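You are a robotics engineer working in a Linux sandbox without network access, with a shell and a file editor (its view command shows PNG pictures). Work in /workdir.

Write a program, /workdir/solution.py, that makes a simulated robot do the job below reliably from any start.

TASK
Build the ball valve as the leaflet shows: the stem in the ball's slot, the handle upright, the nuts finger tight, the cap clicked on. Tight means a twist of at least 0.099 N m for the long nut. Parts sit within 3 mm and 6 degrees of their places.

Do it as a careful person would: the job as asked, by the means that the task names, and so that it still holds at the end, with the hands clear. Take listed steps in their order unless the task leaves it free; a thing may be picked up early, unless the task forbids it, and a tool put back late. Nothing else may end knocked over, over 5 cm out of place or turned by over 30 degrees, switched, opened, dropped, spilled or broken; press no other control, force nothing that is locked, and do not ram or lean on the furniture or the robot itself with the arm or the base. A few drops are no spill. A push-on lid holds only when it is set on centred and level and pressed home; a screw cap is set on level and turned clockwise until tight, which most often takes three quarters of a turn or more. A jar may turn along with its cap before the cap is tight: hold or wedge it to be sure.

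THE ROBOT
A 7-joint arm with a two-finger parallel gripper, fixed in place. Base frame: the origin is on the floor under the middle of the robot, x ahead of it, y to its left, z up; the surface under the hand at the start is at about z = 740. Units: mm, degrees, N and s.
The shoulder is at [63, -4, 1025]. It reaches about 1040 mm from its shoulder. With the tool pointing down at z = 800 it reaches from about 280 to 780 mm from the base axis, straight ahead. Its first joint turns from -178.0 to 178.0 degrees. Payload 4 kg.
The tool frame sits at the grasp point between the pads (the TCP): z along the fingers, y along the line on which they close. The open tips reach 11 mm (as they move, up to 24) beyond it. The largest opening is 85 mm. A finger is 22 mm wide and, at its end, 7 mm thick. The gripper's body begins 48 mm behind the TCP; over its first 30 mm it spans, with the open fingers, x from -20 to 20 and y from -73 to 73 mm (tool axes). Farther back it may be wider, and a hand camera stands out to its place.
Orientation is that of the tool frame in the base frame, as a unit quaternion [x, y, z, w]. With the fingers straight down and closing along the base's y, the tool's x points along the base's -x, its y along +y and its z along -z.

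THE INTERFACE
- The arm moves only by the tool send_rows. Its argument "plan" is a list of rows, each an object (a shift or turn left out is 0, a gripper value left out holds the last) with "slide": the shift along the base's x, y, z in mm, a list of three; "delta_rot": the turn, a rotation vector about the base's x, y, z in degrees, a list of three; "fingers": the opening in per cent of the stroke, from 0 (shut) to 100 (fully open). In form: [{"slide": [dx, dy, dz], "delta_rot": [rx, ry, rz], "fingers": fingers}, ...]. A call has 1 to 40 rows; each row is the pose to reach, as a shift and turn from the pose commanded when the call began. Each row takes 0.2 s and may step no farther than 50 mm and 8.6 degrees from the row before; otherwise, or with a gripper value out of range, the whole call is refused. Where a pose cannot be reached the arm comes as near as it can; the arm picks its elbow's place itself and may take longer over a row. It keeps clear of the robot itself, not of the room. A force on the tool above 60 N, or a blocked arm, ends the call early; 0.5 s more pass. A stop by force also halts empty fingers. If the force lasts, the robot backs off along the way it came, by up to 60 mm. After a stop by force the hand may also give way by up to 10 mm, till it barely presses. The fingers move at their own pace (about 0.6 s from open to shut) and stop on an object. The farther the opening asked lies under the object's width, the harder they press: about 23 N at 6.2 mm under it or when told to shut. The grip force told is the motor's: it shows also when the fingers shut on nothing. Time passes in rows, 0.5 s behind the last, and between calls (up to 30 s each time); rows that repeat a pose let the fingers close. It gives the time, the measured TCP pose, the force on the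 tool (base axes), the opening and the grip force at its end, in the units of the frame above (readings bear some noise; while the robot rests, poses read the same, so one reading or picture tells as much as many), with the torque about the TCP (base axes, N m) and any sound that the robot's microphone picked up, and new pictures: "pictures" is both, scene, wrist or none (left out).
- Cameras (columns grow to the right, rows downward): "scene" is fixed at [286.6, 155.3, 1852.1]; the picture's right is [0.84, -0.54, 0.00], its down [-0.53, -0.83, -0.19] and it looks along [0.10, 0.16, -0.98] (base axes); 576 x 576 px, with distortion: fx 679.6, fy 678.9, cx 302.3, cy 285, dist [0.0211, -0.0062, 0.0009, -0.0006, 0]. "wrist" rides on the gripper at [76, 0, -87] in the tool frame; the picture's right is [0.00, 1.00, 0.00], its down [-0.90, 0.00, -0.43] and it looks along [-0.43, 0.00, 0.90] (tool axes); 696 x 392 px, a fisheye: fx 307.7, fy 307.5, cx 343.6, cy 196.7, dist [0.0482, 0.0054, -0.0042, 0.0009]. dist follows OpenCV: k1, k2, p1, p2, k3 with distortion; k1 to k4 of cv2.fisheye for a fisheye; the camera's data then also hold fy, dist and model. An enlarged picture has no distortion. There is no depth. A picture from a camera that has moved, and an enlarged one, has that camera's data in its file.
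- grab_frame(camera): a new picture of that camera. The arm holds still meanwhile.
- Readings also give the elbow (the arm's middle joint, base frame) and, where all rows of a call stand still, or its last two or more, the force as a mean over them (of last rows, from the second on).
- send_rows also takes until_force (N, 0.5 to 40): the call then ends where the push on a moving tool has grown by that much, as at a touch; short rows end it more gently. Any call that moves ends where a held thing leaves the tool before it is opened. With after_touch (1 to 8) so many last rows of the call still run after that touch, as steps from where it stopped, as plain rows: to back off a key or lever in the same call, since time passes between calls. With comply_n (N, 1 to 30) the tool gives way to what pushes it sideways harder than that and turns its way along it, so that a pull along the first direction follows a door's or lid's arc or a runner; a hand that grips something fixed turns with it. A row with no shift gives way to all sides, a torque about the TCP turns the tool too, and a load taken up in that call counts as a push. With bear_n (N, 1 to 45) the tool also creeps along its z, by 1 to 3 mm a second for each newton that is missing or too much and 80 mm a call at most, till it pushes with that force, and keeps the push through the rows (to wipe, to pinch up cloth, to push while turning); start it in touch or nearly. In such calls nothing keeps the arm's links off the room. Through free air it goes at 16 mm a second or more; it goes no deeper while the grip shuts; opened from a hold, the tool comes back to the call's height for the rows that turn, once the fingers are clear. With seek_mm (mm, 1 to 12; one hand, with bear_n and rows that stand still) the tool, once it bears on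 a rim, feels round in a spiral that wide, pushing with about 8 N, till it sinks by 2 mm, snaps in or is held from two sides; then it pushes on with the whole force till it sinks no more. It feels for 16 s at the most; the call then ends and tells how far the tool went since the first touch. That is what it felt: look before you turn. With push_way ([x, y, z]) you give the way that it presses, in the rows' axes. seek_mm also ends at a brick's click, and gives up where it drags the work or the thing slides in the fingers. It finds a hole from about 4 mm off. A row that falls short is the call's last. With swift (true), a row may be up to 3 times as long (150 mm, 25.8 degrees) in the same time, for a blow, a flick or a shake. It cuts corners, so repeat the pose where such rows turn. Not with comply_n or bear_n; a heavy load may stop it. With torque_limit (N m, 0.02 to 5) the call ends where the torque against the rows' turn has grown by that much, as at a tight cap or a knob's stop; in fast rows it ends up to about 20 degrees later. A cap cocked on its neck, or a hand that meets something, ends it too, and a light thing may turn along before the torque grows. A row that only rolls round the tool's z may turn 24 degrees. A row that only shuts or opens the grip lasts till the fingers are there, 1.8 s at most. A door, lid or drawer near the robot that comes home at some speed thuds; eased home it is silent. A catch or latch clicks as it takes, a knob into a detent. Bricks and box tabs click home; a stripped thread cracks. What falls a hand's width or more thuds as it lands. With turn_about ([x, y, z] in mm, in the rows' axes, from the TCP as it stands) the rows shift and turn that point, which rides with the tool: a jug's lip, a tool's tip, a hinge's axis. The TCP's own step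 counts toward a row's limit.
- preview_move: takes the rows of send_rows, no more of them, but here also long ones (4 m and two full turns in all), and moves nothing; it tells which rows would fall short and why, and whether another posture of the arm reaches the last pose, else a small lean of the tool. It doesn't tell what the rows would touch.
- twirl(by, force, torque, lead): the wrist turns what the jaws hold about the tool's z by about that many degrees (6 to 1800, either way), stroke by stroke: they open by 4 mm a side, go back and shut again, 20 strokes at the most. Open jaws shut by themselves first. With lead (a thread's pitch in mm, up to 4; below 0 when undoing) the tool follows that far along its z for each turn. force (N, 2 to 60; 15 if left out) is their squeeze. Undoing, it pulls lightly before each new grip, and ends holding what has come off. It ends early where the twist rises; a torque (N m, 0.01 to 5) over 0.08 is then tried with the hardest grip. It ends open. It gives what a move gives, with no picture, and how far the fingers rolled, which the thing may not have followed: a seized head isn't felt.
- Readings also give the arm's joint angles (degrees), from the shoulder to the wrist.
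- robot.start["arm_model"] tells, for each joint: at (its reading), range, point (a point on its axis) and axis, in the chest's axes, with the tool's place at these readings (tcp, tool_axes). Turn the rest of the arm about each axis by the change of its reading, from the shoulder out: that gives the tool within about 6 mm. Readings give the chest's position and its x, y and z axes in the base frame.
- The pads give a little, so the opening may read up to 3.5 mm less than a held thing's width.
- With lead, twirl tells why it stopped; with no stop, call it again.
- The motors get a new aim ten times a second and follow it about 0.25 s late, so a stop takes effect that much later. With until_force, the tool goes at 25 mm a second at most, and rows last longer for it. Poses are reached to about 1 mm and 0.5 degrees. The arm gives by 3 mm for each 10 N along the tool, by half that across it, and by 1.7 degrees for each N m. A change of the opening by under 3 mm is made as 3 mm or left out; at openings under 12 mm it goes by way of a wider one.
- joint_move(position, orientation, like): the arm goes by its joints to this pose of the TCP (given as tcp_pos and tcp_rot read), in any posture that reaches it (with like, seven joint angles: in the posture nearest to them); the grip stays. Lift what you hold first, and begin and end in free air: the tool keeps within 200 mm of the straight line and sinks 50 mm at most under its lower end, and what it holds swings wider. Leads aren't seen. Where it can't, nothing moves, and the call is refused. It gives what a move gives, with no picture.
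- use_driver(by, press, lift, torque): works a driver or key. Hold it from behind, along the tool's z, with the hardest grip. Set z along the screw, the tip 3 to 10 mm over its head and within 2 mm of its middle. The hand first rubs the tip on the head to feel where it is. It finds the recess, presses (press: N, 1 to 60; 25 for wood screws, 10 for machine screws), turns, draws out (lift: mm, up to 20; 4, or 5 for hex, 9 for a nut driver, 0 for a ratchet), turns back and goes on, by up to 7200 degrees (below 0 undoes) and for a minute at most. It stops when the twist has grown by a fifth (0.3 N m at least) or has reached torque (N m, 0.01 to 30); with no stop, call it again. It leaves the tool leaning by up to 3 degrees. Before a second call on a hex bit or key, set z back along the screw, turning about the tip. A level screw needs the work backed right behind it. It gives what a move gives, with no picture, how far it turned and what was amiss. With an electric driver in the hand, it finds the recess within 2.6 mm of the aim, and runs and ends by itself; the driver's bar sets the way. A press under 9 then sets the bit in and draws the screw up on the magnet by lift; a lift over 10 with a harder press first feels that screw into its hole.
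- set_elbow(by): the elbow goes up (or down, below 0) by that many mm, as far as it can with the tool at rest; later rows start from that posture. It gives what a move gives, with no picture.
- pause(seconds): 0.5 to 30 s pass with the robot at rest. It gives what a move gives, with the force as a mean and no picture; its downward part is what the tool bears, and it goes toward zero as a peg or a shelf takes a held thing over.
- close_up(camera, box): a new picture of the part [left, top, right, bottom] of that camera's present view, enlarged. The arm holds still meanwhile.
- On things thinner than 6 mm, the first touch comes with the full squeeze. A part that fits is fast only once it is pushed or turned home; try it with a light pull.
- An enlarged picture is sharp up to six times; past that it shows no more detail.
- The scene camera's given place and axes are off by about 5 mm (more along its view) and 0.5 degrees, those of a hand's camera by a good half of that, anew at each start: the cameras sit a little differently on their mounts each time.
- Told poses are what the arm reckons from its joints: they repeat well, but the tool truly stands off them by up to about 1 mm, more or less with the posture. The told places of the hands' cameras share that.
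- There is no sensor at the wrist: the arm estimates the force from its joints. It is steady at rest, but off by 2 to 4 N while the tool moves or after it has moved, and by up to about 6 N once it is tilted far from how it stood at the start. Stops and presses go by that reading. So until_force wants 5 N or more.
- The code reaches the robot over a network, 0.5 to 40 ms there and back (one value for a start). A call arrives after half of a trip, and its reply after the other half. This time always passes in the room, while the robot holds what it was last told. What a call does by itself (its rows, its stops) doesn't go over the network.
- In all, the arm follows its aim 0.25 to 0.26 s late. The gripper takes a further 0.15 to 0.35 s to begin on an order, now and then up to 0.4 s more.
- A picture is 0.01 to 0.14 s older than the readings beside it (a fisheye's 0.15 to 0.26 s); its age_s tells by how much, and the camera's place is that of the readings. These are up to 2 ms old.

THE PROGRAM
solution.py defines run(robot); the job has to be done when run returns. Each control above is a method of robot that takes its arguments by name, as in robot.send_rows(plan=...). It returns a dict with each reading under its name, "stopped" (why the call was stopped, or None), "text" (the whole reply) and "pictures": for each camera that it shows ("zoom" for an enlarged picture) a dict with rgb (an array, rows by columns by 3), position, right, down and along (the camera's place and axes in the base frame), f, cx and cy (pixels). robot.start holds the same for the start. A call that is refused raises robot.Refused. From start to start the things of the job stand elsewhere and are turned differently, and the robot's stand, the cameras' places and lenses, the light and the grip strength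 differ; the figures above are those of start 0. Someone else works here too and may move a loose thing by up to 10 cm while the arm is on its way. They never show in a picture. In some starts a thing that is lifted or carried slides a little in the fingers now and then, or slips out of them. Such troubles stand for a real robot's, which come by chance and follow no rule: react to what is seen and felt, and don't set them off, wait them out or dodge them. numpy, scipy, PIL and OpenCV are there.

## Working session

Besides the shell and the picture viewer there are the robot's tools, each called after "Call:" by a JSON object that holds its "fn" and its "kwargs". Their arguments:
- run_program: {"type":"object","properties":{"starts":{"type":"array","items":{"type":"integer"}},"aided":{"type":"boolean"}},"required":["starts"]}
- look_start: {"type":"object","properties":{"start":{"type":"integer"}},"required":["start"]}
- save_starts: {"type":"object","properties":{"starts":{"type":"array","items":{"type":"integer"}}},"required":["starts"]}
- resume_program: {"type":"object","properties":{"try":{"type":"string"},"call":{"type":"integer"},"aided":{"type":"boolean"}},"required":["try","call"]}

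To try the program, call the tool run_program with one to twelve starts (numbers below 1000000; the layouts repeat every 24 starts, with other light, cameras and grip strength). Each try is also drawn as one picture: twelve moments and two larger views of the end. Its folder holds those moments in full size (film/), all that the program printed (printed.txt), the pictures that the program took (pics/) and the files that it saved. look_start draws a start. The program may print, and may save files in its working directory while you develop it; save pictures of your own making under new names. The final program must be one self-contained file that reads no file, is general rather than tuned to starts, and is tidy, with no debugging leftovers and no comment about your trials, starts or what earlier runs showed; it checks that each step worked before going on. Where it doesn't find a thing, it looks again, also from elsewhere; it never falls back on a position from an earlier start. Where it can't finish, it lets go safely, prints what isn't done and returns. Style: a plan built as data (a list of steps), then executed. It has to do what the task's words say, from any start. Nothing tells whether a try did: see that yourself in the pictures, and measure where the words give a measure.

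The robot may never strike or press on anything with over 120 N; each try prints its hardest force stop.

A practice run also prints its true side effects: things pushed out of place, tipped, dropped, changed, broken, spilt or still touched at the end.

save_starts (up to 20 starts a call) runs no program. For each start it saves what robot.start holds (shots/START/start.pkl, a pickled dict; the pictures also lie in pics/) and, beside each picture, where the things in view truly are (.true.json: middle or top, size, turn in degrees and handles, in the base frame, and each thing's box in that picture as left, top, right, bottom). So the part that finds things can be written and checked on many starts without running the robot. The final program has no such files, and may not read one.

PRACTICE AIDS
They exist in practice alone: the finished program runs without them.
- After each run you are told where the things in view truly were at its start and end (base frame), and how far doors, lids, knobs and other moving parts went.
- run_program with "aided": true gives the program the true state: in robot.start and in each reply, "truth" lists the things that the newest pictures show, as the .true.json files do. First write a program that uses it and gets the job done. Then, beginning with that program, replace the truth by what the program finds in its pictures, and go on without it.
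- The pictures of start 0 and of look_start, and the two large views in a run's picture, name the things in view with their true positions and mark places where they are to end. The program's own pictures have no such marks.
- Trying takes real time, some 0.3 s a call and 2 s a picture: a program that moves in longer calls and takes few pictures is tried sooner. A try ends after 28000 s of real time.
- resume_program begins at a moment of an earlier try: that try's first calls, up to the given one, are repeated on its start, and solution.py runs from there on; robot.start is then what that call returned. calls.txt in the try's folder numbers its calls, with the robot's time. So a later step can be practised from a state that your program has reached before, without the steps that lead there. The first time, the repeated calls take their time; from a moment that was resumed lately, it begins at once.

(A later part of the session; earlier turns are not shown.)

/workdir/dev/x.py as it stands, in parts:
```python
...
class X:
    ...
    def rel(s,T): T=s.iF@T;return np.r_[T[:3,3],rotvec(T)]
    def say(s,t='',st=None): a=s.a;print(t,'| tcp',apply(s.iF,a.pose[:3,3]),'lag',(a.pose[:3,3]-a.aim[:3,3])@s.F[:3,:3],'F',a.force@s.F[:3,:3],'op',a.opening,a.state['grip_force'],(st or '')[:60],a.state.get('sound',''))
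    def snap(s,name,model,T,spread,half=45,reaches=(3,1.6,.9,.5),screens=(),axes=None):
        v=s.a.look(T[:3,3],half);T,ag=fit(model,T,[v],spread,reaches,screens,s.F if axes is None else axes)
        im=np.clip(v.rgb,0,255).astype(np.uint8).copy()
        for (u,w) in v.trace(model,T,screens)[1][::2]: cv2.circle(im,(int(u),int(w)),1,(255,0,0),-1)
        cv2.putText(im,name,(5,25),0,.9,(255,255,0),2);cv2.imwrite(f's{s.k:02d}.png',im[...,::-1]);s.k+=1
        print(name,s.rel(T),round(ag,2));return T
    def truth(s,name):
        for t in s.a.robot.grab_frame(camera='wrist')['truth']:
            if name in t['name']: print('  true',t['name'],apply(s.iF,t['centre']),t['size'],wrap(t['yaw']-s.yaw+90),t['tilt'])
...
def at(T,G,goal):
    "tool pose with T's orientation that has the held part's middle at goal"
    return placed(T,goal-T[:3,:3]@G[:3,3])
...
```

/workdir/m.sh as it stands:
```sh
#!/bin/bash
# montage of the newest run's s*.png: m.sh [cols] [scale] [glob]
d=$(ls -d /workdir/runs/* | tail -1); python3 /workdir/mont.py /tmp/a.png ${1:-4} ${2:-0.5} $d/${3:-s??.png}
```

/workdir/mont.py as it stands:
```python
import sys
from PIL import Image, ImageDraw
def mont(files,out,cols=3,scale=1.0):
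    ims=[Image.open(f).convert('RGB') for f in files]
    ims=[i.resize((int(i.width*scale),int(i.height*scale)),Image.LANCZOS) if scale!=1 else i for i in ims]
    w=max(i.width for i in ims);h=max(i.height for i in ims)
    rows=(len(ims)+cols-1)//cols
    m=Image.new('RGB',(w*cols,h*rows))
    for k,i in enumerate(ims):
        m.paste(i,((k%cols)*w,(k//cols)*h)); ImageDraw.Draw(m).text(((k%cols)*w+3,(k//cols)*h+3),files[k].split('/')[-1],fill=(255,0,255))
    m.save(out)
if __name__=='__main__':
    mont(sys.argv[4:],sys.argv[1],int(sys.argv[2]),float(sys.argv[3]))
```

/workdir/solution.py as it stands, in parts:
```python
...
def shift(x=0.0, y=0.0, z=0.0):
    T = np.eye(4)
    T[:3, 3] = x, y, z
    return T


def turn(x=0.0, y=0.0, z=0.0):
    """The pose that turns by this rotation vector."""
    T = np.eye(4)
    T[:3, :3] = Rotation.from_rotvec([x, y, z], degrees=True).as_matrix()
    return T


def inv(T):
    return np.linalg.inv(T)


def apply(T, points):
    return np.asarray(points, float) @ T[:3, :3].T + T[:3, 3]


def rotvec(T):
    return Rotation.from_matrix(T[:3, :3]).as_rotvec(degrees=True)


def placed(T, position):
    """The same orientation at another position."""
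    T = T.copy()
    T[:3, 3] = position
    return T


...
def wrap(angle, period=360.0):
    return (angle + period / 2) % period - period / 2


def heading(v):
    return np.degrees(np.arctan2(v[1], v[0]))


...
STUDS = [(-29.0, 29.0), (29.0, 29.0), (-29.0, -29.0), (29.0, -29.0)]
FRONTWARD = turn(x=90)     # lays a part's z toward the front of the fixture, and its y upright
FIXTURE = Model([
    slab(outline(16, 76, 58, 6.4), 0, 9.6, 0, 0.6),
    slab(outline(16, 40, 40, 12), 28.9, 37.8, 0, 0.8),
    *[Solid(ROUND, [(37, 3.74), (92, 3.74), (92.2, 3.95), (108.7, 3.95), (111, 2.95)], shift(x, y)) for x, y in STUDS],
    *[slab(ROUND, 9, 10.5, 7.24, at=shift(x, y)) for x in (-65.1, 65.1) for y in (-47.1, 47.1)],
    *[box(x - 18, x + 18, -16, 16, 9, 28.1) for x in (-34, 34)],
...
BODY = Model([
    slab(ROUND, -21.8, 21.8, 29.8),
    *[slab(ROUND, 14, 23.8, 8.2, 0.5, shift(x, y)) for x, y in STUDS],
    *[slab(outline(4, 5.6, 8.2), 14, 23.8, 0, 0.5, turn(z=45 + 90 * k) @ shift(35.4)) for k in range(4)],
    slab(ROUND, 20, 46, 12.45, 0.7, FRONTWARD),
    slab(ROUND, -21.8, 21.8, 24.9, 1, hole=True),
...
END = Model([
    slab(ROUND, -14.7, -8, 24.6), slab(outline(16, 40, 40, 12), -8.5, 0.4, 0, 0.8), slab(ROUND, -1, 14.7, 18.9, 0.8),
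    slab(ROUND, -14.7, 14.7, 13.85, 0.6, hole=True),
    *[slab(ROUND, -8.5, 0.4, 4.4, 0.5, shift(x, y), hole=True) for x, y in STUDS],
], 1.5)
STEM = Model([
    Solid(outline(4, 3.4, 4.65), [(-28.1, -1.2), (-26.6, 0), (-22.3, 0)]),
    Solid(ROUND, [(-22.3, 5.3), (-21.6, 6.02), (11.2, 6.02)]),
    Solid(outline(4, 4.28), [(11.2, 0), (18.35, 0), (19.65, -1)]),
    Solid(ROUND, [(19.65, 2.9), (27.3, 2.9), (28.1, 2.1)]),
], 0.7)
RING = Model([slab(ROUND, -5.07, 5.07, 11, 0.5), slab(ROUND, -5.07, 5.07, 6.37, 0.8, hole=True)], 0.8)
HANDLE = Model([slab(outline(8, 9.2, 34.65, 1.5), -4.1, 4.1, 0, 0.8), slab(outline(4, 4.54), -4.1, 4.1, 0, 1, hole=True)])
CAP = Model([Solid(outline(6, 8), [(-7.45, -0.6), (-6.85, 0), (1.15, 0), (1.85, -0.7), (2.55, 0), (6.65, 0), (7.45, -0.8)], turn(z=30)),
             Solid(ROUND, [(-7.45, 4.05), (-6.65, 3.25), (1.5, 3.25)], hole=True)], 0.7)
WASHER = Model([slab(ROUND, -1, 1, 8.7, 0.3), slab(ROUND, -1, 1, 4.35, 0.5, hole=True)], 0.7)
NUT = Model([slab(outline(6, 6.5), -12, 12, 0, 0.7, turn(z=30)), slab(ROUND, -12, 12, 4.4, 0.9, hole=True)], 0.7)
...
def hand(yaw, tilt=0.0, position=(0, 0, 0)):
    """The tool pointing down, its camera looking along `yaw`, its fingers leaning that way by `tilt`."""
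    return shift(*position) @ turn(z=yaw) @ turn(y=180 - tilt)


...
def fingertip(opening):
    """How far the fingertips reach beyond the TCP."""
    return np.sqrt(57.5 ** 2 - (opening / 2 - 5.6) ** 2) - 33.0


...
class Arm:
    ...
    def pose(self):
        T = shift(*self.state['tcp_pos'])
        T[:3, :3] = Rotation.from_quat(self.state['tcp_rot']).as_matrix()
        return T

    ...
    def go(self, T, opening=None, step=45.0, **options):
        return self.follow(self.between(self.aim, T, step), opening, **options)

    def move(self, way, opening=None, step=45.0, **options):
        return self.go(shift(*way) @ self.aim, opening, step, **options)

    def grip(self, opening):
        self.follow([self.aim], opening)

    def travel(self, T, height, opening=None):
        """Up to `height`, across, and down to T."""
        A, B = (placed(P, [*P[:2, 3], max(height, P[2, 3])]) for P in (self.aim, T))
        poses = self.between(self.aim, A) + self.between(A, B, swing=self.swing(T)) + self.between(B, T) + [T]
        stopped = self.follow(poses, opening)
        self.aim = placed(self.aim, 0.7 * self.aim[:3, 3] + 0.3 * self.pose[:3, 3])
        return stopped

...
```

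```bash
cd /workdir; ls runs/015_start13/film; cat runs/015_start13/calls.txt | tail -42 | tr '\n' ';'
```

```text
00_63s.png
01_76s.png
02_85s.png
03_97s.png
04_103s.png
05_119s.png
06_126s.png
07_145s.png
08_153s.png
09_170s.png
10_179s.png
11_191s.png
96 139.6 s grab_frame;97 144.6 s send_rows;98 146.1 s send_rows;99 149.0 s send_rows;100 149.7 s send_rows;101 150.4 s send_rows;102 151.1 s send_rows;103 151.8 s send_rows;104 152.6 s send_rows;105 153.3 s send_rows;106 154.0 s send_rows;107 154.7 s send_rows;108 155.4 s send_rows;109 155.4 s grab_frame;110 160.7 s send_rows;111 162.2 s send_rows;112 162.2 s close_up;113 163.3 s send_rows;114 164.9 s send_rows;115 168.0 s send_rows;116 168.0 s close_up;117 169.8 s send_rows;118 173.5 s send_rows;119 174.2 s send_rows;120 175.0 s send_rows;121 175.7 s send_rows;122 177.6 s send_rows;123 178.3 s send_rows;124 178.4 s grab_frame;125 179.3 s send_rows;126 182.8 s send_rows;127 183.5 s send_rows;128 184.2 s send_rows;129 184.9 s send_rows;130 185.7 s send_rows;131 187.1 s send_rows;132 187.8 s send_rows;133 188.5 s send_rows;134 189.2 s send_rows;135 190.1 s send_rows;136 190.1 s close_up;137 190.6 s grab_frame;
```

View /workdir/runs/015_start13/film.png

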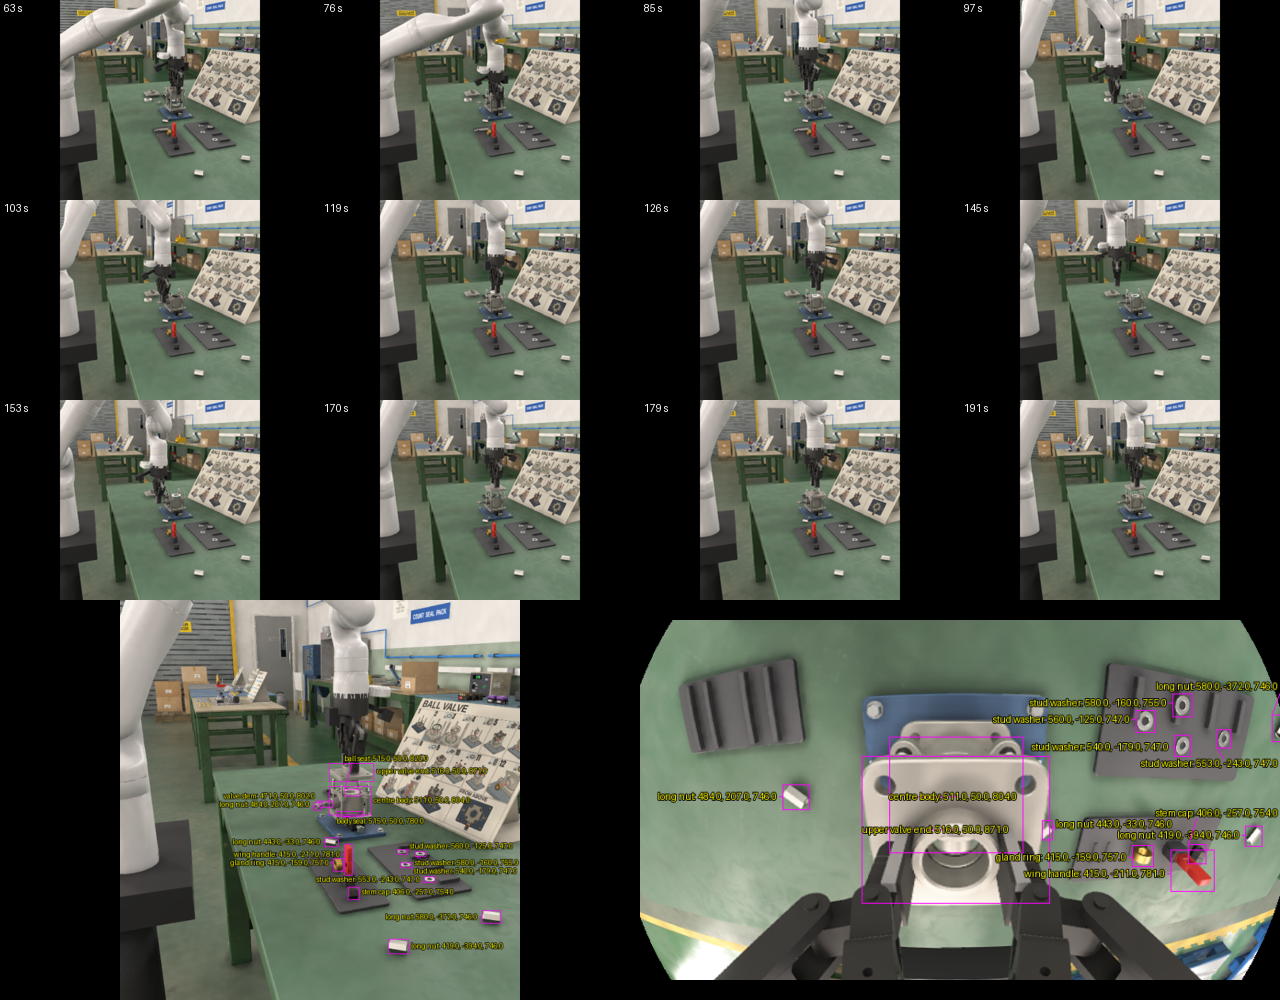

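```bash
cd /workdir/dev; cat > e11.py <<'E'
def run(robot):
    x=X(robot,13);a=x.a;F=x.F;B=F@shift(0,0,63);built=[(BODY,shift(z=63)),(END,shift(z=96.3))]
    x.snap('left',END,F@shift(0,0,96),(1,1,3,1,1,1),55,screens=[(FIXTURE,F),x.hand()])
    a.travel(x.H(0,-92,57+fingertip(0),0),900,0)
    for i in range(3):
        st=a.move(F[:3,1]*5,step=1,until_force=5);x.say('touch',st);x.snap('push',STEM,B@shift(0,-44.5)@FRONTWARD,(1,2,1,2,5,2),20)
    a.move(F[:3,1]*-25)
    for (wx,wy,wz),(sx,sy) in zip([(174,45,7),(209,65,15)],STUDS):
        P=F@shift(wx,wy,wz)
        a.travel(x.H(wx,wy,wz+60,180),900,26);P=x.snap('washer',WASHER,P,(4,4,.3,.1,.1,.01),16,screens=[x.hand()]);c=x.rel(P)
        a.go(x.H(c[0],c[1],wz+2+fingertip(26),180))
        if wz<10: st=a.move([0,0,-6],step=1,until_force=5);x.say('touch',st);print(fingertip(26),fingertip(17));a.move([0,0,.5])
        else: a.move([0,0,-4])
        a.grip(0);x.say('grip');G=inv(a.pose)@P;a.move([0,0,30])
        P=x.snap('lifted',WASHER,a.pose@G,(2,2,2,3,3,.01),16,screens=[x.hand()]);G=inv(a.pose)@P;print(G[:3,3])
        H=x.H(0,0,0,180+(45 if sx*sy<0 else -45)+90*0);a.travel(at(H,G,apply(F,[sx,sy,118])),900)
        G,F2=x.both('washer',WASHER,G,(2,2,2,3,3,.01),built,55)
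        a.go(at(H,G,apply(F2,[sx,sy,114])));st=a.move([0,0,-20],step=1.5,until_force=5);x.say('touch',st);print((inv(F2)@a.pose@G)[:3,3])
        a.grip(24);a.move([0,0,30]);x.snap('left',WASHER,F2@shift(sx,sy,97.7),(1,1,2,3,3,.01),20,screens=[(FIXTURE,F),x.hand()])
    x.truth('wash')
    # nut
    P=F@shift(-157.75,-31.58,6.5)@turn(z=32)@FRONTWARD;c=x.rel(P)
    a.travel(x.H(c[0],c[1],70,180),900,26);P=x.snap('nut',NUT,P,(4,4,.3,.1,.1,5),22,screens=[x.hand()]);c=x.rel(P)
    y=heading(P[:3,2])-x.yaw;y=wrap(y-180,180)+180;print(y,x.yaw)
    H=x.H(0,0,0,y,-40);T=placed(H,P[:3,3]-H[:3,2]*(fingertip(14)-1));T=shift(z=max(0,741+11*np.sin(np.radians(40))-apply(T,[0,0,fingertip(14)])[2]))@T
    a.go(T@shift(z=-30));a.go(T);x.say('down');a.grip(0);x.say('grip');G=inv(a.pose)@P;a.move([0,0,40])
    P=x.snap('lifted',NUT,a.pose@G,(2,2,2,3,3,30),22,screens=[x.hand()],axes=a.pose@G);G=inv(a.pose)@P;print(G[:3,3],rotvec(G))
    H=x.H(0,0,0,y,50);a.go(at(H,G,apply(F,[c[0],c[1],30])));x.say('turned');P=x.snap('turned',NUT,a.pose@G,(2,2,2,3,3,3),22,screens=[x.hand()]);print(P[:3,2])
    st=a.move([0,0,-22],step=1.5,until_force=5);x.say('touch',st);a.grip(26);a.go(a.aim@shift(z=-40));x.truth('nut')
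E
cat src/*.py x.py e11.py > ../solution.py
```

```text
(no output)
```

Call:
{"fn": "resume_program", "kwargs": {"try": "runs/015_start13", "call": 123, "aided": true}}

```text
start 13: the program crashed; ended at 245 s after 53 calls; force stops 0; side effects: none; picture: runs/016_start13/film.png
truly, at the start (base frame, mm): body seal middle [580.0, 222.0, 755.0], turned -94.0 degrees; body seal middle [575.0, 304.0, 755.0], turned -90.0 degrees; ball seat middle [349.0, -65.0, 746.0], turned -109.0 degrees; ball seat middle [443.0, 277.0, 745.0], turned -85.0 degrees; slotted ball middle [390.0, 83.0, 756.0], turned 170.0 degrees; centre body middle [351.0, 209.0, 763.0], turned 152.0 degrees; upper valve end middle [490.0, 373.0, 755.0], turned -1.0 degrees; stud washer middle [560.0, -125.0, 747.0], turned -96.0 degrees; stud washer middle [580.0, -160.0, 755.0], turned -90.0 degrees; stud washer middle [540.0, -179.0, 747.0], turned -81.0 degrees; stud washer middle [553.0, -243.0, 747.0], turned -107.0 degrees; valve stem middle [400.0, -123.0, 752.0], turned -93.0 degrees; gland ring middle [415.0, -159.0, 757.0], turned -90.0 degrees; wing handle middle [415.0, -211.0, 781.0], turned -90.0 degrees; long nut middle [484.0, 207.0, 746.0], turned -58.0 degrees; long nut middle [419.0, -394.0, 746.0], turned -30.0 degrees
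truly, at the end (base frame, mm): body seal middle [515.0, 50.0, 779.0], turned -90.0 degrees; centre body middle [511.0, 49.0, 804.0], turned -90.0 degrees; upper valve end middle [515.0, 50.0, 836.0], turned 0.0 degrees; stud washer middle [560.0, -125.0, 747.0], turned -96.0 degrees; stud washer middle [543.0, 21.0, 838.0], turned -135.0 degrees; stud washer middle [540.0, -179.0, 747.0], turned -81.0 degrees; stud washer middle [553.0, -243.0, 747.0], turned -107.0 degrees; valve stem middle [472.0, 49.0, 802.0], turned -90.0 degrees; gland ring middle [415.0, -159.0, 757.0], turned -90.0 degrees; wing handle middle [415.0, -211.0, 781.0], turned -90.0 degrees; long nut middle [485.0, 206.0, 752.0], turned 51.0 degrees; long nut middle [419.0, -394.0, 746.0], turned -30.0 degrees; long nut middle [580.0, -372.0, 746.0], turned 99.0 degrees; long nut middle [443.0, -33.0, 746.0], turned 145.0 degrees; stem cap middle [406.0, -257.0, 754.0], turned -100.0 degrees; ball valve leaflet middle [799.0, 68.0, 873.0], turned -80.0 degrees
cp [209.59  64.37  37.1 ] lag [0.38 0.09 0.08] F [ 0.1 -0.2 -1.5] op 16.4 37.6  
lifted [209.3   64.3   45.44  -1.77  -0.01  -0.11] 0.71
[ 0.13 -0.24 21.86]
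washer held moved [ 0.85 -0.48 -1.16] [-0.16 -1.83  0.  ] 0.78 fixture [ 0.43  0.19  0.37 -0.05 -0.04  0.01] 0.64
touch | tcp [ 28.95  27.95 120.9 ] lag [0. 0. 0.] F [ 2.3  1.5 -0.6] op 16.4 37.6 stopped in row 13: the force on the tool changed by as much  
[28.84 28.8  99.84]
left [ 29.81  28.35 100.02  -0.04  -0.71   0.01] 0.81
  true stud washer [174.12  45.     7.  ] [17.0, 17.0, 2.0] -5.900000000000006 0
  true stud washer [28.15 27.75 98.  ] [17.0, 17.0, 2.0] -44.900000000000006 0
  true stud washer [228.16  25.1    7.  ] [17.0, 17.0, 2.0] 9.099999999999994 0
  true stud washer [292.13  38.21   7.  ] [17.0, 17.0, 2.0] -16.900000000000006 0
nut [-156.44  -30.15    6.41   83.53   39.64   39.64] 0.84
230.77907715723006 -0.09999999999999643
down | tcp [-144.83  -39.85   26.1 ] lag [-0.09 -0.16 -0.73] F [-0.   1.8  1.9] op 26.8 0.2  
grip | tcp [-144.93  -40.05   26.2 ] lag [-0.19 -0.36 -0.63] F [0.1 1.7 2.2] op 14.8 37.0  
lifted [-155.53  -29.59   47.47   84.4    37.38   43.03] 0.8
[-0.84  0.66 25.18] [-101.88  -94.45   46.13]
turned | tcp [-172.37  -18.5    47.  ] lag [-0.15 -0.38  1.46] F [-1.6 -0.1 -3.5] op 14.8 37.6  
turned [-156.53  -30.81   31.41    0.7     1.41   53.91] 0.84
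[ 0.   -0.03  1.  ]
touch | tcp [-171.47  -18.     27.7 ] lag [0. 0. 0.] F [-0.9  1.8 -0.8] op 14.8 38.0 stopped in row 14: the force on the tool changed by as much  
Traceback (most recent call last):
  File "solution.py", line 553, in run
    st=a.move([0,0,-22],step=1.5,until_force=5);x.say('touch',st);a.grip(26);a.go(a.aim@shift(z=-40));x.truth('nut')
                                                                             ~~~~^^^^^^^^^^^^^^^^^^^^
  File "solution.py", line 448, in go
    return self.follow(self.between(self.aim, T, step), opening, **options)
           ~~~~~~~~~~~^^^^^^^^^^^^^^^^^^^^^^^^^^^^^^^^^^^^^^^^^^^^^^^^^^^^^
  File "solution.py", line 504, in _f
    if r and not o: print('   STOP',self.state['text'].split('chest axes')[1].split('\n',1)[1][:300])
                                    ~~~~~~~~~~~~~~~~~~~~~~~~~~~~~~~~~~~~~~~~~~~~~~~~~~~~~~~^^^
IndexError: list index out of range
```

```bash
cd /workdir; ./m.sh 5 0.42; d=$(ls -d runs/* | tail -1); head -16 $d/printed.txt
```

```text
left [-0.5   0.56 98.61  0.31 -0.29  0.02] 0.75
touch | tcp [ -0.25 -87.    81.1 ] lag [-0.24  0.18 -0.06] F [-0.7  0.3 -1.3] op 0.0 29.5  
push [  1.74 -44.78  62.84  89.82   2.74   3.11] 0.25
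touch | tcp [ -0.06 -82.5   80.8 ] lag [-0.04 -0.32 -0.36] F [ 0.  -0.3 -2. ] op 0.0 27.8  
push [  2.14 -43.55  62.89  88.15   1.53   3.32] 0.21
touch | tcp [ -0.06 -82.1   80.6 ] lag [0. 0. 0.] F [ 0.6 -0.6 -1.4] op 0.0 27.5 stopped in row 5: the force on the tool changed by as much a 
push [  2.14 -43.64  62.94  88.28  -0.2    4.9 ] 0.22
washer [174.32  43.61   7.12  -0.01  -0.     0.  ] 0.7
touch | tcp [174.22  43.9   38.2 ] lag [0. 0. 0.] F [-0.2  0.8  0.5] op 26.0 0.0 stopped in row 4: the force on the tool changed by as much a 
24.02183792197512 24.42682300110289
grip | tcp [174.52  44.    38.3 ] lag [ 0.3  0.1 -0.4] F [ 0.1  0.8 -0.8] op 0.0 31.1  
lifted [173.29  42.63  37.92   0.25   0.1    0.  ] 0.16
[-1.32 -1.51 30.38]
washer held moved [-4.15  8.04 -3.84] [ 1.01 -1.07 -0.  ] 0.54 fixture [ 0.27  0.08  0.76 -0.04 -0.   -0.05] 0.69
touch | tcp [-37.35  28.93 135.1 ] lag [0. 0. 0.] F [ 2.7 -0.5 -1.5] op 0.0 30.4 stopped in row 8: the force on the tool changed by as much a 
[-28.96  29.54 107.89]
```

View /tmp/a.png

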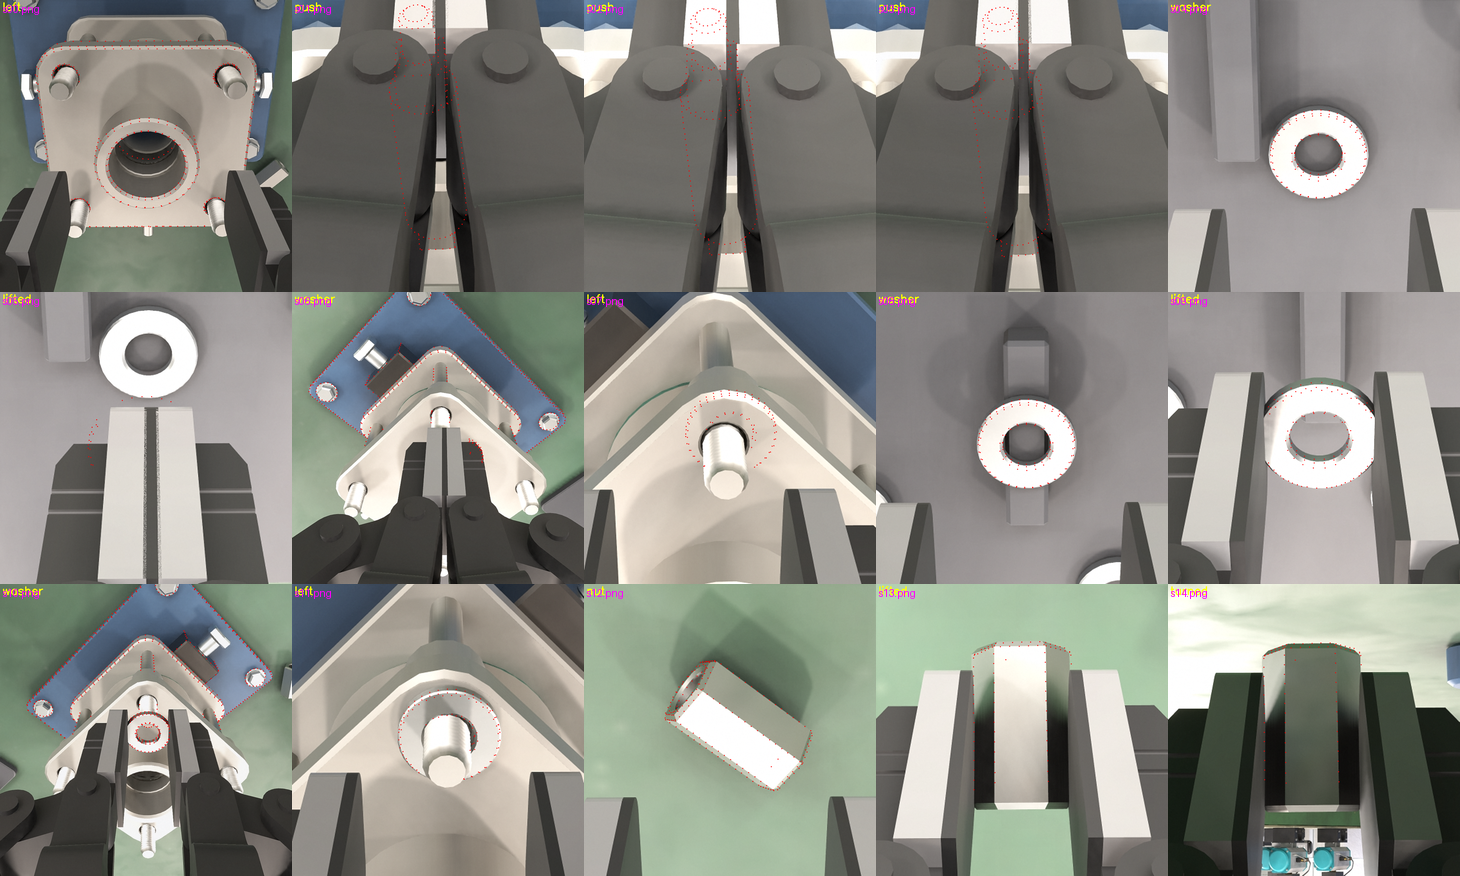

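```bash
cd /workdir/dev; tail -1 ../runs/016_start13/calls.txt; sed -i "s/self.state\['text'\].split('chest axes')\[1\].split('\\\\n',1)\[1\]\[:300\]/tail(self.state)/" x.py; cat >> x.py <<'E'
def tail(st):
    known=('t:','tcp_','wrist_f','torque:','opening','grip_f','joint','elbow','chest')
    return ' / '.join(l for l in st['text'].split('\n') if not l.startswith(known))[:400]
E
grep -n STOP x.py; cat > e12.py <<'E'
def run(robot):
    x=X(robot,13);a=x.a;F=x.F;B=F@shift(0,0,63);built=[(BODY,shift(z=63)),(END,shift(z=96.3))]
    print(robot.start['text']);a.move([0,0,40])
    P=F@shift(-156.5,-30.8,12)@turn(z=141);c=x.rel(P)
    a.travel(x.H(c[0],c[1],75,180),880,24);P=x.snap('nut',NUT,P,(4,4,.3,.1,.1,8),22,screens=[x.hand()]);c=x.rel(P)
    y=wrap(c[5]+90-180,60)+180+30;print(y)
    a.go(x.H(c[0],c[1],12+fingertip(13),y));a.grip(0);x.say('grip');G=inv(a.pose)@P;a.move([0,0,30]);x.snap('held',NUT,a.pose@G,(1,1,1,1,1,8),22,screens=[x.hand()])
    H=x.H(0,0,0,180);a.travel(at(H,G,apply(F,[29,29,130])),900)
    G2,F2=x.both('nut',NUT,G,(1,1,1,1,1,3),built,55)
    a.go(at(H,G,apply(F2,[29,29,125])));st=a.move([0,0,-12],step=1,until_force=5);x.say('touch',st);print((inv(F2)@a.pose@G)[:3,3]);x.snap('on',NUT,a.pose@G,(1,1,1,1,1,8),25,screens=[x.hand()])
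    for i in range(5):
        a.state=robot.twirl(by=1080,force=15,torque=.15,lead=1.25);a.aim=a.pose;x.say('twirl');print(a.state['t'],tail(a.state),[k for k in a.state]if i==0 else '');x.truth('nut')
        x.snap('on',NUT,F2@shift(29,29,115),(.1,.1,3,1,1,8),25,screens=[x.hand()])
        if a.state['stopped']: break
E
cat src/*.py x.py e12.py > ../solution.py
```

```text
176 245.0 s send_rows
27:    if r and not o: print('   STOP',tail(self.state))
```

Call:
{"fn": "resume_program", "kwargs": {"try": "runs/016_start13", "call": 176, "aided": true}}

```text
start 13: the program ran to its end; ended at 454 s after 21 calls; force stops 0; side effects: none; picture: runs/017_start13/film.png
truly, at the start (base frame, mm): body seal middle [580.0, 222.0, 755.0], turned -94.0 degrees; body seal middle [575.0, 304.0, 755.0], turned -90.0 degrees; ball seat middle [349.0, -65.0, 746.0], turned -109.0 degrees; ball seat middle [443.0, 277.0, 745.0], turned -85.0 degrees; slotted ball middle [390.0, 83.0, 756.0], turned 170.0 degrees; centre body middle [351.0, 209.0, 763.0], turned 152.0 degrees; upper valve end middle [490.0, 373.0, 755.0], turned -1.0 degrees; stud washer middle [560.0, -125.0, 747.0], turned -96.0 degrees; stud washer middle [580.0, -160.0, 755.0], turned -90.0 degrees; stud washer middle [540.0, -179.0, 747.0], turned -81.0 degrees; stud washer middle [553.0, -243.0, 747.0], turned -107.0 degrees; valve stem middle [400.0, -123.0, 752.0], turned -93.0 degrees; gland ring middle [415.0, -159.0, 757.0], turned -90.0 degrees; wing handle middle [415.0, -211.0, 781.0], turned -90.0 degrees; long nut middle [484.0, 207.0, 746.0], turned -58.0 degrees; long nut middle [419.0, -394.0, 746.0], turned -30.0 degrees
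truly, at the end (base frame, mm): body seal middle [515.0, 50.0, 780.0], turned -90.0 degrees; ball seat middle [516.0, 50.0, 820.0], turned -89.0 degrees; centre body middle [511.0, 50.0, 804.0], turned -90.0 degrees; upper valve end middle [516.0, 50.0, 838.0], turned 0.0 degrees; stud washer middle [560.0, -125.0, 747.0], turned -96.0 degrees; stud washer middle [544.0, 21.0, 837.0], turned -135.0 degrees; stud washer middle [540.0, -179.0, 747.0], turned -81.0 degrees; stud washer middle [553.0, -243.0, 747.0], turned -107.0 degrees; valve stem middle [472.0, 49.0, 802.0], turned -90.0 degrees; gland ring middle [415.0, -159.0, 757.0], turned -90.0 degrees; wing handle middle [415.0, -211.0, 781.0], turned -90.0 degrees; long nut middle [544.0, 21.0, 851.0], turned 128.0 degrees; long nut middle [419.0, -394.0, 746.0], turned -30.0 degrees; long nut middle [580.0, -372.0, 746.0], turned 99.0 degrees; long nut middle [443.0, -33.0, 746.0], turned 145.0 degrees; stem cap middle [406.0, -257.0, 754.0], turned -100.0 degrees
joint 6 at its end (1 is at the shoulder); short by 19.0 mm and 1.0 degrees)
   STOP out of reach, approached as far as the arm can: row 1 (row 1: joint 6 at its end (1 is at the shoulder); short by 28.0 mm and 1.0 degrees)
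nut [-155.28  -30.38   12.04    0.     -0.    133.49] 0.49
193.4863547555242
grip | tcp [-154.95  -30.57   36.5 ] lag [ 0.34 -0.19  0.01] F [-0.9 -0.5 -1.5] op 13.3 37.7  
held [-154.73  -29.63   42.04   -0.08   -0.62  159.38] 0.78
nut held moved [0.47 0.11 0.36] [ 0.22  0.28 -0.8 ] 0.46 fixture [-0.61  0.06  0.28 -0.04 -0.03  0.03] 0.63
touch | tcp [ 29.05  28.95 145.8 ] lag [0. 0. 0.] F [ 1.4 -1.3  0.3] op 13.3 37.6 stopped in row 8: the force on the tool changed by as much a 
[ 29.36  29.08 121.07]
on [ 28.81  29.58 121.09  -0.14  -0.42 146.69] 0.77
twirl | tcp [ 28.95  29.15 142.2 ] lag [0. 0. 0.] F [-0.6  0.4  0.2] op 21.3 0.1  
320.9 mean force: [0.47, 0.53, 0.1] / fingers rolled: 930.0 / strokes: 6 ['stopped', 'text', 't', 'tcp_pos', 'tcp_rot', 'wrist_force', 'mean force', 'torque', 'opening', 'grip_force', 'joint angles', 'elbow', 'chest position', 'chest axes', 'fingers rolled', 'strokes', 'truth', 'pictures']
  true long nut [ 28.15  28.75 116.  ] [13.0, 15.0, 24.0] -89.89999999999998 0
  true long nut [443.37 -95.53   6.  ] [13.0, 15.0, 24.0] 60.099999999999994 90
  true long nut [421.09  65.44   6.  ] [13.0, 15.0, 24.0] -170.89999999999998 90
on [ 28.4   29.11 116.57   0.04   0.27   0.92] 0.84
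twirl | tcp [ 29.25  29.05 140.3 ] lag [0. 0. 0.] F [ 0.5 -0.7 -1.6] op 20.0 0.0  
391.2 mean force: [-0.85, -0.62, -1.67] / fingers rolled: 890.0 / strokes: 6 
  true long nut [ 28.15  28.75 113.  ] [13.0, 15.0, 24.0] 100.10000000000002 0
  true long nut [443.37 -95.53   6.  ] [13.0, 15.0, 24.0] 60.099999999999994 90
  true long nut [421.09  65.44   6.  ] [13.0, 15.0, 24.0] -170.89999999999998 90
on [ 28.45  29.11 113.21   0.17   0.42  11.09] 0.82
twirl | tcp [ 29.15  29.25 138.7 ] lag [0. 0. 0.] F [ 0.8 -0.2 -1. ] op 20.3 0.0  
454.4 mean force: [-0.29, -0.82, -1.03] / fingers rolled: 555.0 / strokes: 6 / stopped: the twist at the wrist rose to the torque asked for 
  true long nut [ 28.15  28.75 111.  ] [13.0, 15.0, 24.0] -141.89999999999998 0
  true long nut [443.37 -95.53   6.  ] [13.0, 15.0, 24.0] 60.099999999999994 90
  true long nut [421.09  65.44   6.  ] [13.0, 15.0, 24.0] -170.89999999999998 90
  true long nut [ 82.33 -72.16   6.  ] [13.0, 15.0, 24.0] -124.89999999999998 90
on [ 28.38  29.09 110.31   0.82   0.94   2.65] 0.59
```

```bash
cd /workdir; ./m.sh 5 0.42; d=$(ls -d runs/* | tail -1); grep -v "true long" $d/printed.txt | head -40
```

```text
t: 245.0
tcp_pos: [500.4, 224.4, 772.1]
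tcp_rot: [0.823, 0.387, -0.375, 0.177]
wrist_force: [1.1, 0.7, -1.2]
torque: [-0.29, 0.03, -0.18]
opening: 26.0
grip_force: 0.1
joint angles: [36.8, 82.7, 12.3, 26.5, 3.5, 117.7, 20.8]
elbow: [398.1, 246.1, 1077.0]
out of reach, approached as far as the arm can: row 1 (row 1: joint 6 at its end (1 is at the shoulder); short by 34.0 mm and 0.0 degrees)
joints allow a turn about the tool's z of: [200.0, -160.0]
chest position: [0.1, -0.2, 1024.8]
chest axes: [[1.0, 0.0, 0.0], [0.0, 1.0, 0.0], [0.0, 0.0, 1.0]]
   STOP out of reach, approached as far as the arm can: row 1 (row 1: joint 6 at its end (1 is at the shoulder); short by 19.0 mm and 1.0 degrees)
   STOP out of reach, approached as far as the arm can: row 1 (row 1: joint 6 at its end (1 is at the shoulder); short by 28.0 mm and 1.0 degrees)
nut [-155.28  -30.38   12.04    0.     -0.    133.49] 0.49
193.4863547555242
grip | tcp [-154.95  -30.57   36.5 ] lag [ 0.34 -0.19  0.01] F [-0.9 -0.5 -1.5] op 13.3 37.7  
held [-154.73  -29.63   42.04   -0.08   -0.62  159.38] 0.78
nut held moved [0.47 0.11 0.36] [ 0.22  0.28 -0.8 ] 0.46 fixture [-0.61  0.06  0.28 -0.04 -0.03  0.03] 0.63
touch | tcp [ 29.05  28.95 145.8 ] lag [0. 0. 0.] F [ 1.4 -1.3  0.3] op 13.3 37.6 stopped in row 8: the force on the tool changed by as much a 
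[ 29.36  29.08 121.07]
on [ 28.81  29.58 121.09  -0.14  -0.42 146.69] 0.77
twirl | tcp [ 28.95  29.15 142.2 ] lag [0. 0. 0.] F [-0.6  0.4  0.2] op 21.3 0.1  
320.9 mean force: [0.47, 0.53, 0.1] / fingers rolled: 930.0 / strokes: 6 ['stopped', 'text', 't', 'tcp_pos', 'tcp_rot', 'wrist_force', 'mean force', 'torque', 'opening', 'grip_force', 'joint angles', 'elbow', 'chest position', 'chest axes', 'fingers rolled', 'strokes', 'truth', 'pictures']
on [ 28.4   29.11 116.57   0.04   0.27   0.92] 0.84
twirl | tcp [ 29.25  29.05 140.3 ] lag [0. 0. 0.] F [ 0.5 -0.7 -1.6] op 20.0 0.0  
391.2 mean force: [-0.85, -0.62, -1.67] / fingers rolled: 890.0 / strokes: 6 
on [ 28.45  29.11 113.21   0.17   0.42  11.09] 0.82
twirl | tcp [ 29.15  29.25 138.7 ] lag [0. 0. 0.] F [ 0.8 -0.2 -1. ] op 20.3 0.0  
454.4 mean force: [-0.29, -0.82, -1.03] / fingers rolled: 555.0 / strokes: 6 / stopped: the twist at the wrist rose to the torque asked for 
on [ 28.38  29.09 110.31   0.82   0.94   2.65] 0.59
```

View /tmp/a.png

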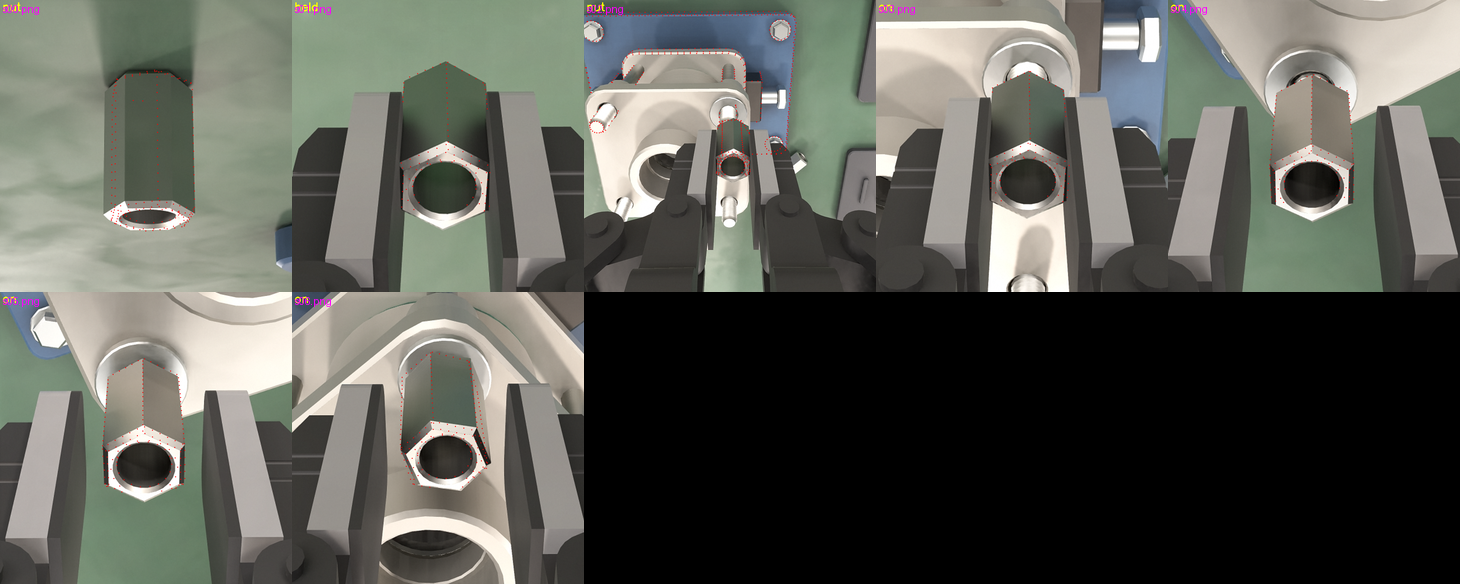

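```bash
cd /workdir/dev; tail -1 ../runs/017_start13/calls.txt; cat > e13.py <<'E'
def run(robot):
    x=X(robot,13);a=x.a;F=x.F;B=F@shift(0,0,62.7);built=[(BODY,shift(z=63)),(END,shift(z=96.3))];Y=F[:3,1]
    a.move([0,0,40]);x.truth('end')
    a.travel(x.H(0,-75,120,0),900,60);B=x.snap('body',BODY,B,(1,1,1,.3,.3,1),60,screens=[(END,F@shift(z=96.5)),x.hand()])
    S=x.snap('stem',STEM,B@shift(0,-44.5)@FRONTWARD,(1,2,1,2,5,2),25,screens=[(BODY,B),x.hand()]);B=placed(F,B[:3,3])
    # ring
    P=F@shift(208.4,-100,17)@FRONTWARD;c=x.rel(P)
    a.travel(x.H(c[0],c[1]-8,70,0),900,34);P=x.snap('ring',RING,P,(4,4,.3,.1,.1,5),20,screens=[x.hand()])
    y=heading(-P[:3,2])-x.yaw;q=apply(x.iF@P,[0,0,7.5])
    a.go(x.H(q[0],q[1],12+fingertip(22),y));x.say('down');a.grip(0);x.say('grip');G=inv(a.pose)@P
    goal=shift(0,-51.1,0)@FRONTWARD
    a.travel(B@shift(0,-32)@goal@inv(G),900);x.say('front');G2,F2=x.both('ring',RING,G,(2,2,2,3,3,3),built,45)
    st=a.move(Y*36,step=1.5,until_force=8);x.say('in',st);print((inv(B)@a.pose@G)[:3,3])
    for i in range(3): a.move(Y*2);x.say('push')
    a.move(Y*-6);a.grip(32);a.move([0,0,40]);x.snap('left',RING,B@goal,(.3,2,.3,1,1,1),25,screens=[(BODY,B),x.hand()]);x.truth('ring')
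    # handle
    P=F@shift(260.4,-100,40.7)@FRONTWARD;c=x.rel(P)
    a.travel(x.H(c[0],c[1]-8,135,0),900,32);P=x.snap('handle',HANDLE,P,(4,4,.3,2,2,5),42,screens=[x.hand()])
    y=heading(-P[:3,2])-x.yaw;q=apply(x.iF@P,[0,0,3])
    a.go(x.H(q[0],q[1],34+fingertip(18),y));x.say('down');a.grip(0);x.say('grip');G=inv(a.pose)@P
    goal=shift(0,-60.4,0)@FRONTWARD
    a.travel(B@shift(0,-22)@goal@inv(G),910);x.say('front');G2,F2=x.both('handle',HANDLE,G,(2,2,2,3,3,3),built,55)
    st=a.move(Y*26,step=1.5,until_force=8);x.say('in',st);print((inv(B)@a.pose@G)[:3,3])
    for i in range(3): a.move(Y*2);x.say('push')
    a.move(Y*-6);a.grip(30);a.move([0,0,50]);x.snap('left',HANDLE,B@goal,(.3,2,.3,2,4,2),45,screens=[(BODY,B),x.hand()]);x.truth('handle')
    # cap
    P=shift(406,-257,754)@turn(z=-100)@FRONTWARD;c=x.rel(P)
    a.travel(x.H(c[0],c[1]-8,70,0),900,30);P=x.snap('cap',CAP,P,(4,4,.3,.1,.1,5),20,screens=[x.hand()])
    y=heading(-P[:3,2])-x.yaw;q=apply(x.iF@P,[0,0,5])
    a.go(x.H(q[0],q[1],8+fingertip(18),y));x.say('down');a.grip(0);x.say('grip');G=inv(a.pose)@P
    goal=shift(0,-72,0)@FRONTWARD
    a.travel(B@shift(0,-14)@goal@inv(G),900);x.say('front');G2,F2=x.both('cap',CAP,G,(2,2,2,3,3,3),built,35)
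    st=a.move(Y*18,step=1.5,until_force=8);x.say('in',st);print((inv(B)@a.pose@G)[:3,3])
    for i in range(4): a.move(Y*2);x.say('push');print(tail(a.state))
    a.move(Y*-8);a.grip(28);a.move(Y*-25);x.snap('left',CAP,B@goal,(.3,2,.3,1,5,1),25,screens=[x.hand()]);x.truth('cap')
    a.go(x.H(0,-99,56+fingertip(0),0),0);st=a.move(Y*12,step=1,until_force=5);x.say('touch',st)
    for i in range(7): a.move(Y*3);x.say('push');print(tail(a.state))
    a.move(Y*-35);x.truth('')
E
cat src/*.py x.py e13.py > ../solution.py
```

```text
197 454.5 s close_up
```

Call:
{"fn": "resume_program", "kwargs": {"try": "runs/017_start13", "call": 197, "aided": true}}

```text
start 13: the program ran to its end; ended at 534 s after 65 calls; force stops 0; side effects: none; picture: runs/018_start13/film.png
truly, at the start (base frame, mm): body seal middle [580.0, 222.0, 755.0], turned -94.0 degrees; body seal middle [575.0, 304.0, 755.0], turned -90.0 degrees; ball seat middle [349.0, -65.0, 746.0], turned -109.0 degrees; ball seat middle [443.0, 277.0, 745.0], turned -85.0 degrees; slotted ball middle [390.0, 83.0, 756.0], turned 170.0 degrees; centre body middle [351.0, 209.0, 763.0], turned 152.0 degrees; upper valve end middle [490.0, 373.0, 755.0], turned -1.0 degrees; stud washer middle [560.0, -125.0, 747.0], turned -96.0 degrees; stud washer middle [580.0, -160.0, 755.0], turned -90.0 degrees; stud washer middle [540.0, -179.0, 747.0], turned -81.0 degrees; stud washer middle [553.0, -243.0, 747.0], turned -107.0 degrees; valve stem middle [400.0, -123.0, 752.0], turned -93.0 degrees; gland ring middle [415.0, -159.0, 757.0], turned -90.0 degrees; wing handle middle [415.0, -211.0, 781.0], turned -90.0 degrees; long nut middle [484.0, 207.0, 746.0], turned -58.0 degrees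; long nut middle [419.0, -394.0, 746.0], turned -30.0 degrees
truly, at the end (base frame, mm): body seal middle [515.0, 50.0, 780.0], turned -90.0 degrees; centre body middle [511.0, 50.0, 804.0], turned -90.0 degrees; upper valve end middle [516.0, 50.0, 838.0], turned 0.0 degrees; stud washer middle [560.0, -125.0, 747.0], turned -96.0 degrees; stud washer middle [544.0, 21.0, 837.0], turned -135.0 degrees; stud washer middle [540.0, -179.0, 747.0], turned -81.0 degrees; stud washer middle [553.0, -243.0, 747.0], turned -107.0 degrees; valve stem middle [471.0, 50.0, 802.0], turned -89.0 degrees; gland ring middle [415.0, -159.0, 757.0], turned -90.0 degrees; wing handle middle [456.0, 50.0, 801.0], turned -89.0 degrees; long nut middle [544.0, 21.0, 851.0], turned 128.0 degrees; long nut middle [419.0, -394.0, 746.0], turned -30.0 degrees; long nut middle [580.0, -372.0, 746.0], turned 99.0 degrees; long nut middle [443.0, -33.0, 746.0], turned 145.0 degrees; stem cap middle [444.0, 50.0, 801.0], turned -89.0 degrees; ball valve leaflet middle [799.0, 68.0, 873.0], turned -80.0 degrees
ag [-0.12 -6.28 -0.71] F [  0.62 -11.2    4.7 ] op 18.5 37.6  

push | tcp [ -0.07 -74.7   80.  ] lag [-0.22 -8.18 -0.61] F [  1.22 -12.7    3.3 ] op 18.5 38.0  

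push | tcp [ -0.07 -74.5   79.9 ] lag [-0.22 -9.98 -0.71] F [  0.93 -16.4    5.9 ] op 18.5 38.2  

left [  0.05 -71.69  62.77  90.    -0.     0.  ] 0.0
  true stem cap [ -0.68 -71.3   61.  ] [18.0, 16.0, 15.0] 0.09999999999999432 93
touch | tcp [ -0.14 -89.7   80.3 ] lag [0. 0. 0.] F [1.1 0.  0.1] op 0.0 28.0 stopped in row 12: the force on the tool changed by as much  
push | tcp [ -0.24 -89.4   80.2 ] lag [-0.1 -2.7 -0.1] F [ 0.81 -5.2   1.3 ] op 0.0 28.1  

push | tcp [ -0.45 -88.7   80.  ] lag [-0.3 -5.  -0.3] F [ 0.92 -8.9   2.3 ] op 0.0 28.5  

push | tcp [ -0.35 -88.4   80.  ] lag [-0.2 -7.7 -0.3] F [  0.62 -13.5    3.6 ] op 0.0 28.2  

push | tcp [ -0.45 -88.2   80.  ] lag [ -0.3 -10.5  -0.3] F [  0.93 -18.6    5.4 ] op 0.0 28.1  

push | tcp [ -0.65 -88.2   80.1 ] lag [ -0.5 -13.5  -0.2] F [  1.44 -22.2    6.9 ] op 0.0 27.9  

push | tcp [ -0.65 -88.    80.1 ] lag [ -0.5 -16.3  -0.2] F [  1.95 -27.4    9.  ] op 0.0 28.1  

push | tcp [ -0.35 -87.2   80.2 ] lag [ -0.2 -18.5  -0.1] F [  0.95 -31.4   10.2 ] op 0.0 28.2  

  true body seal [-0.8 -0.3 40. ] [58.0, 58.0, 3.0] 0.09999999999999432 0
  true centre body [-0.79 -4.3  64.  ] [74.0, 83.0, 46.0] 0.09999999999999432 0
  true upper valve end [-0.8  0.7 98. ] [80.0, 80.0, 29.0] 90.10000000000002 3
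  true stud washer [174.12  45.     7.  ] [17.0, 17.0, 2.0] -5.900000000000006 0
  true stud washer [28.15 28.75 97.  ] [17.0, 17.0, 2.0] -44.900000000000006 3
  true stud washer [228.16  25.1    7.  ] [17.0, 17.0, 2.0] 9.099999999999994 0
  true stud washer [292.13  38.21   7.  ] [17.0, 17.0, 2.0] -16.900000000000006 0
  true valve stem [ -0.72 -44.3   62.  ] [12.0, 12.0, 56.0] 1.0999999999999943 92
  true gland ring [208.37 -99.94  17.  ] [22.0, 22.0, 10.0] 0.09999999999999432 90
  true wing handle [ -0.7 -59.3  61. ] [18.0, 69.0, 8.0] 1.0999999999999943 92
  true long nut [ 28.15  28.75 111.  ] [13.0, 15.0, 24.0] -141.89999999999998 0
  true long nut [443.37 -95.53   6.  ] [13.0, 15.0, 24.0] 60.099999999999994 90
  true long nut [421.09  65.44   6.  ] [13.0, 15.0, 24.0] -170.89999999999998 90
  true long nut [ 82.33 -72.16   6.  ] [13.0, 15.0, 24.0] -124.89999999999998 90
  true stem cap [ -0.68 -71.3   61.  ] [18.0, 16.0, 15.0] 1.0999999999999943 92
  true ball valve leaflet [-19.3  283.67 133.  ] [420.0, 193.0, 265.0] 10.099999999999994 0
```

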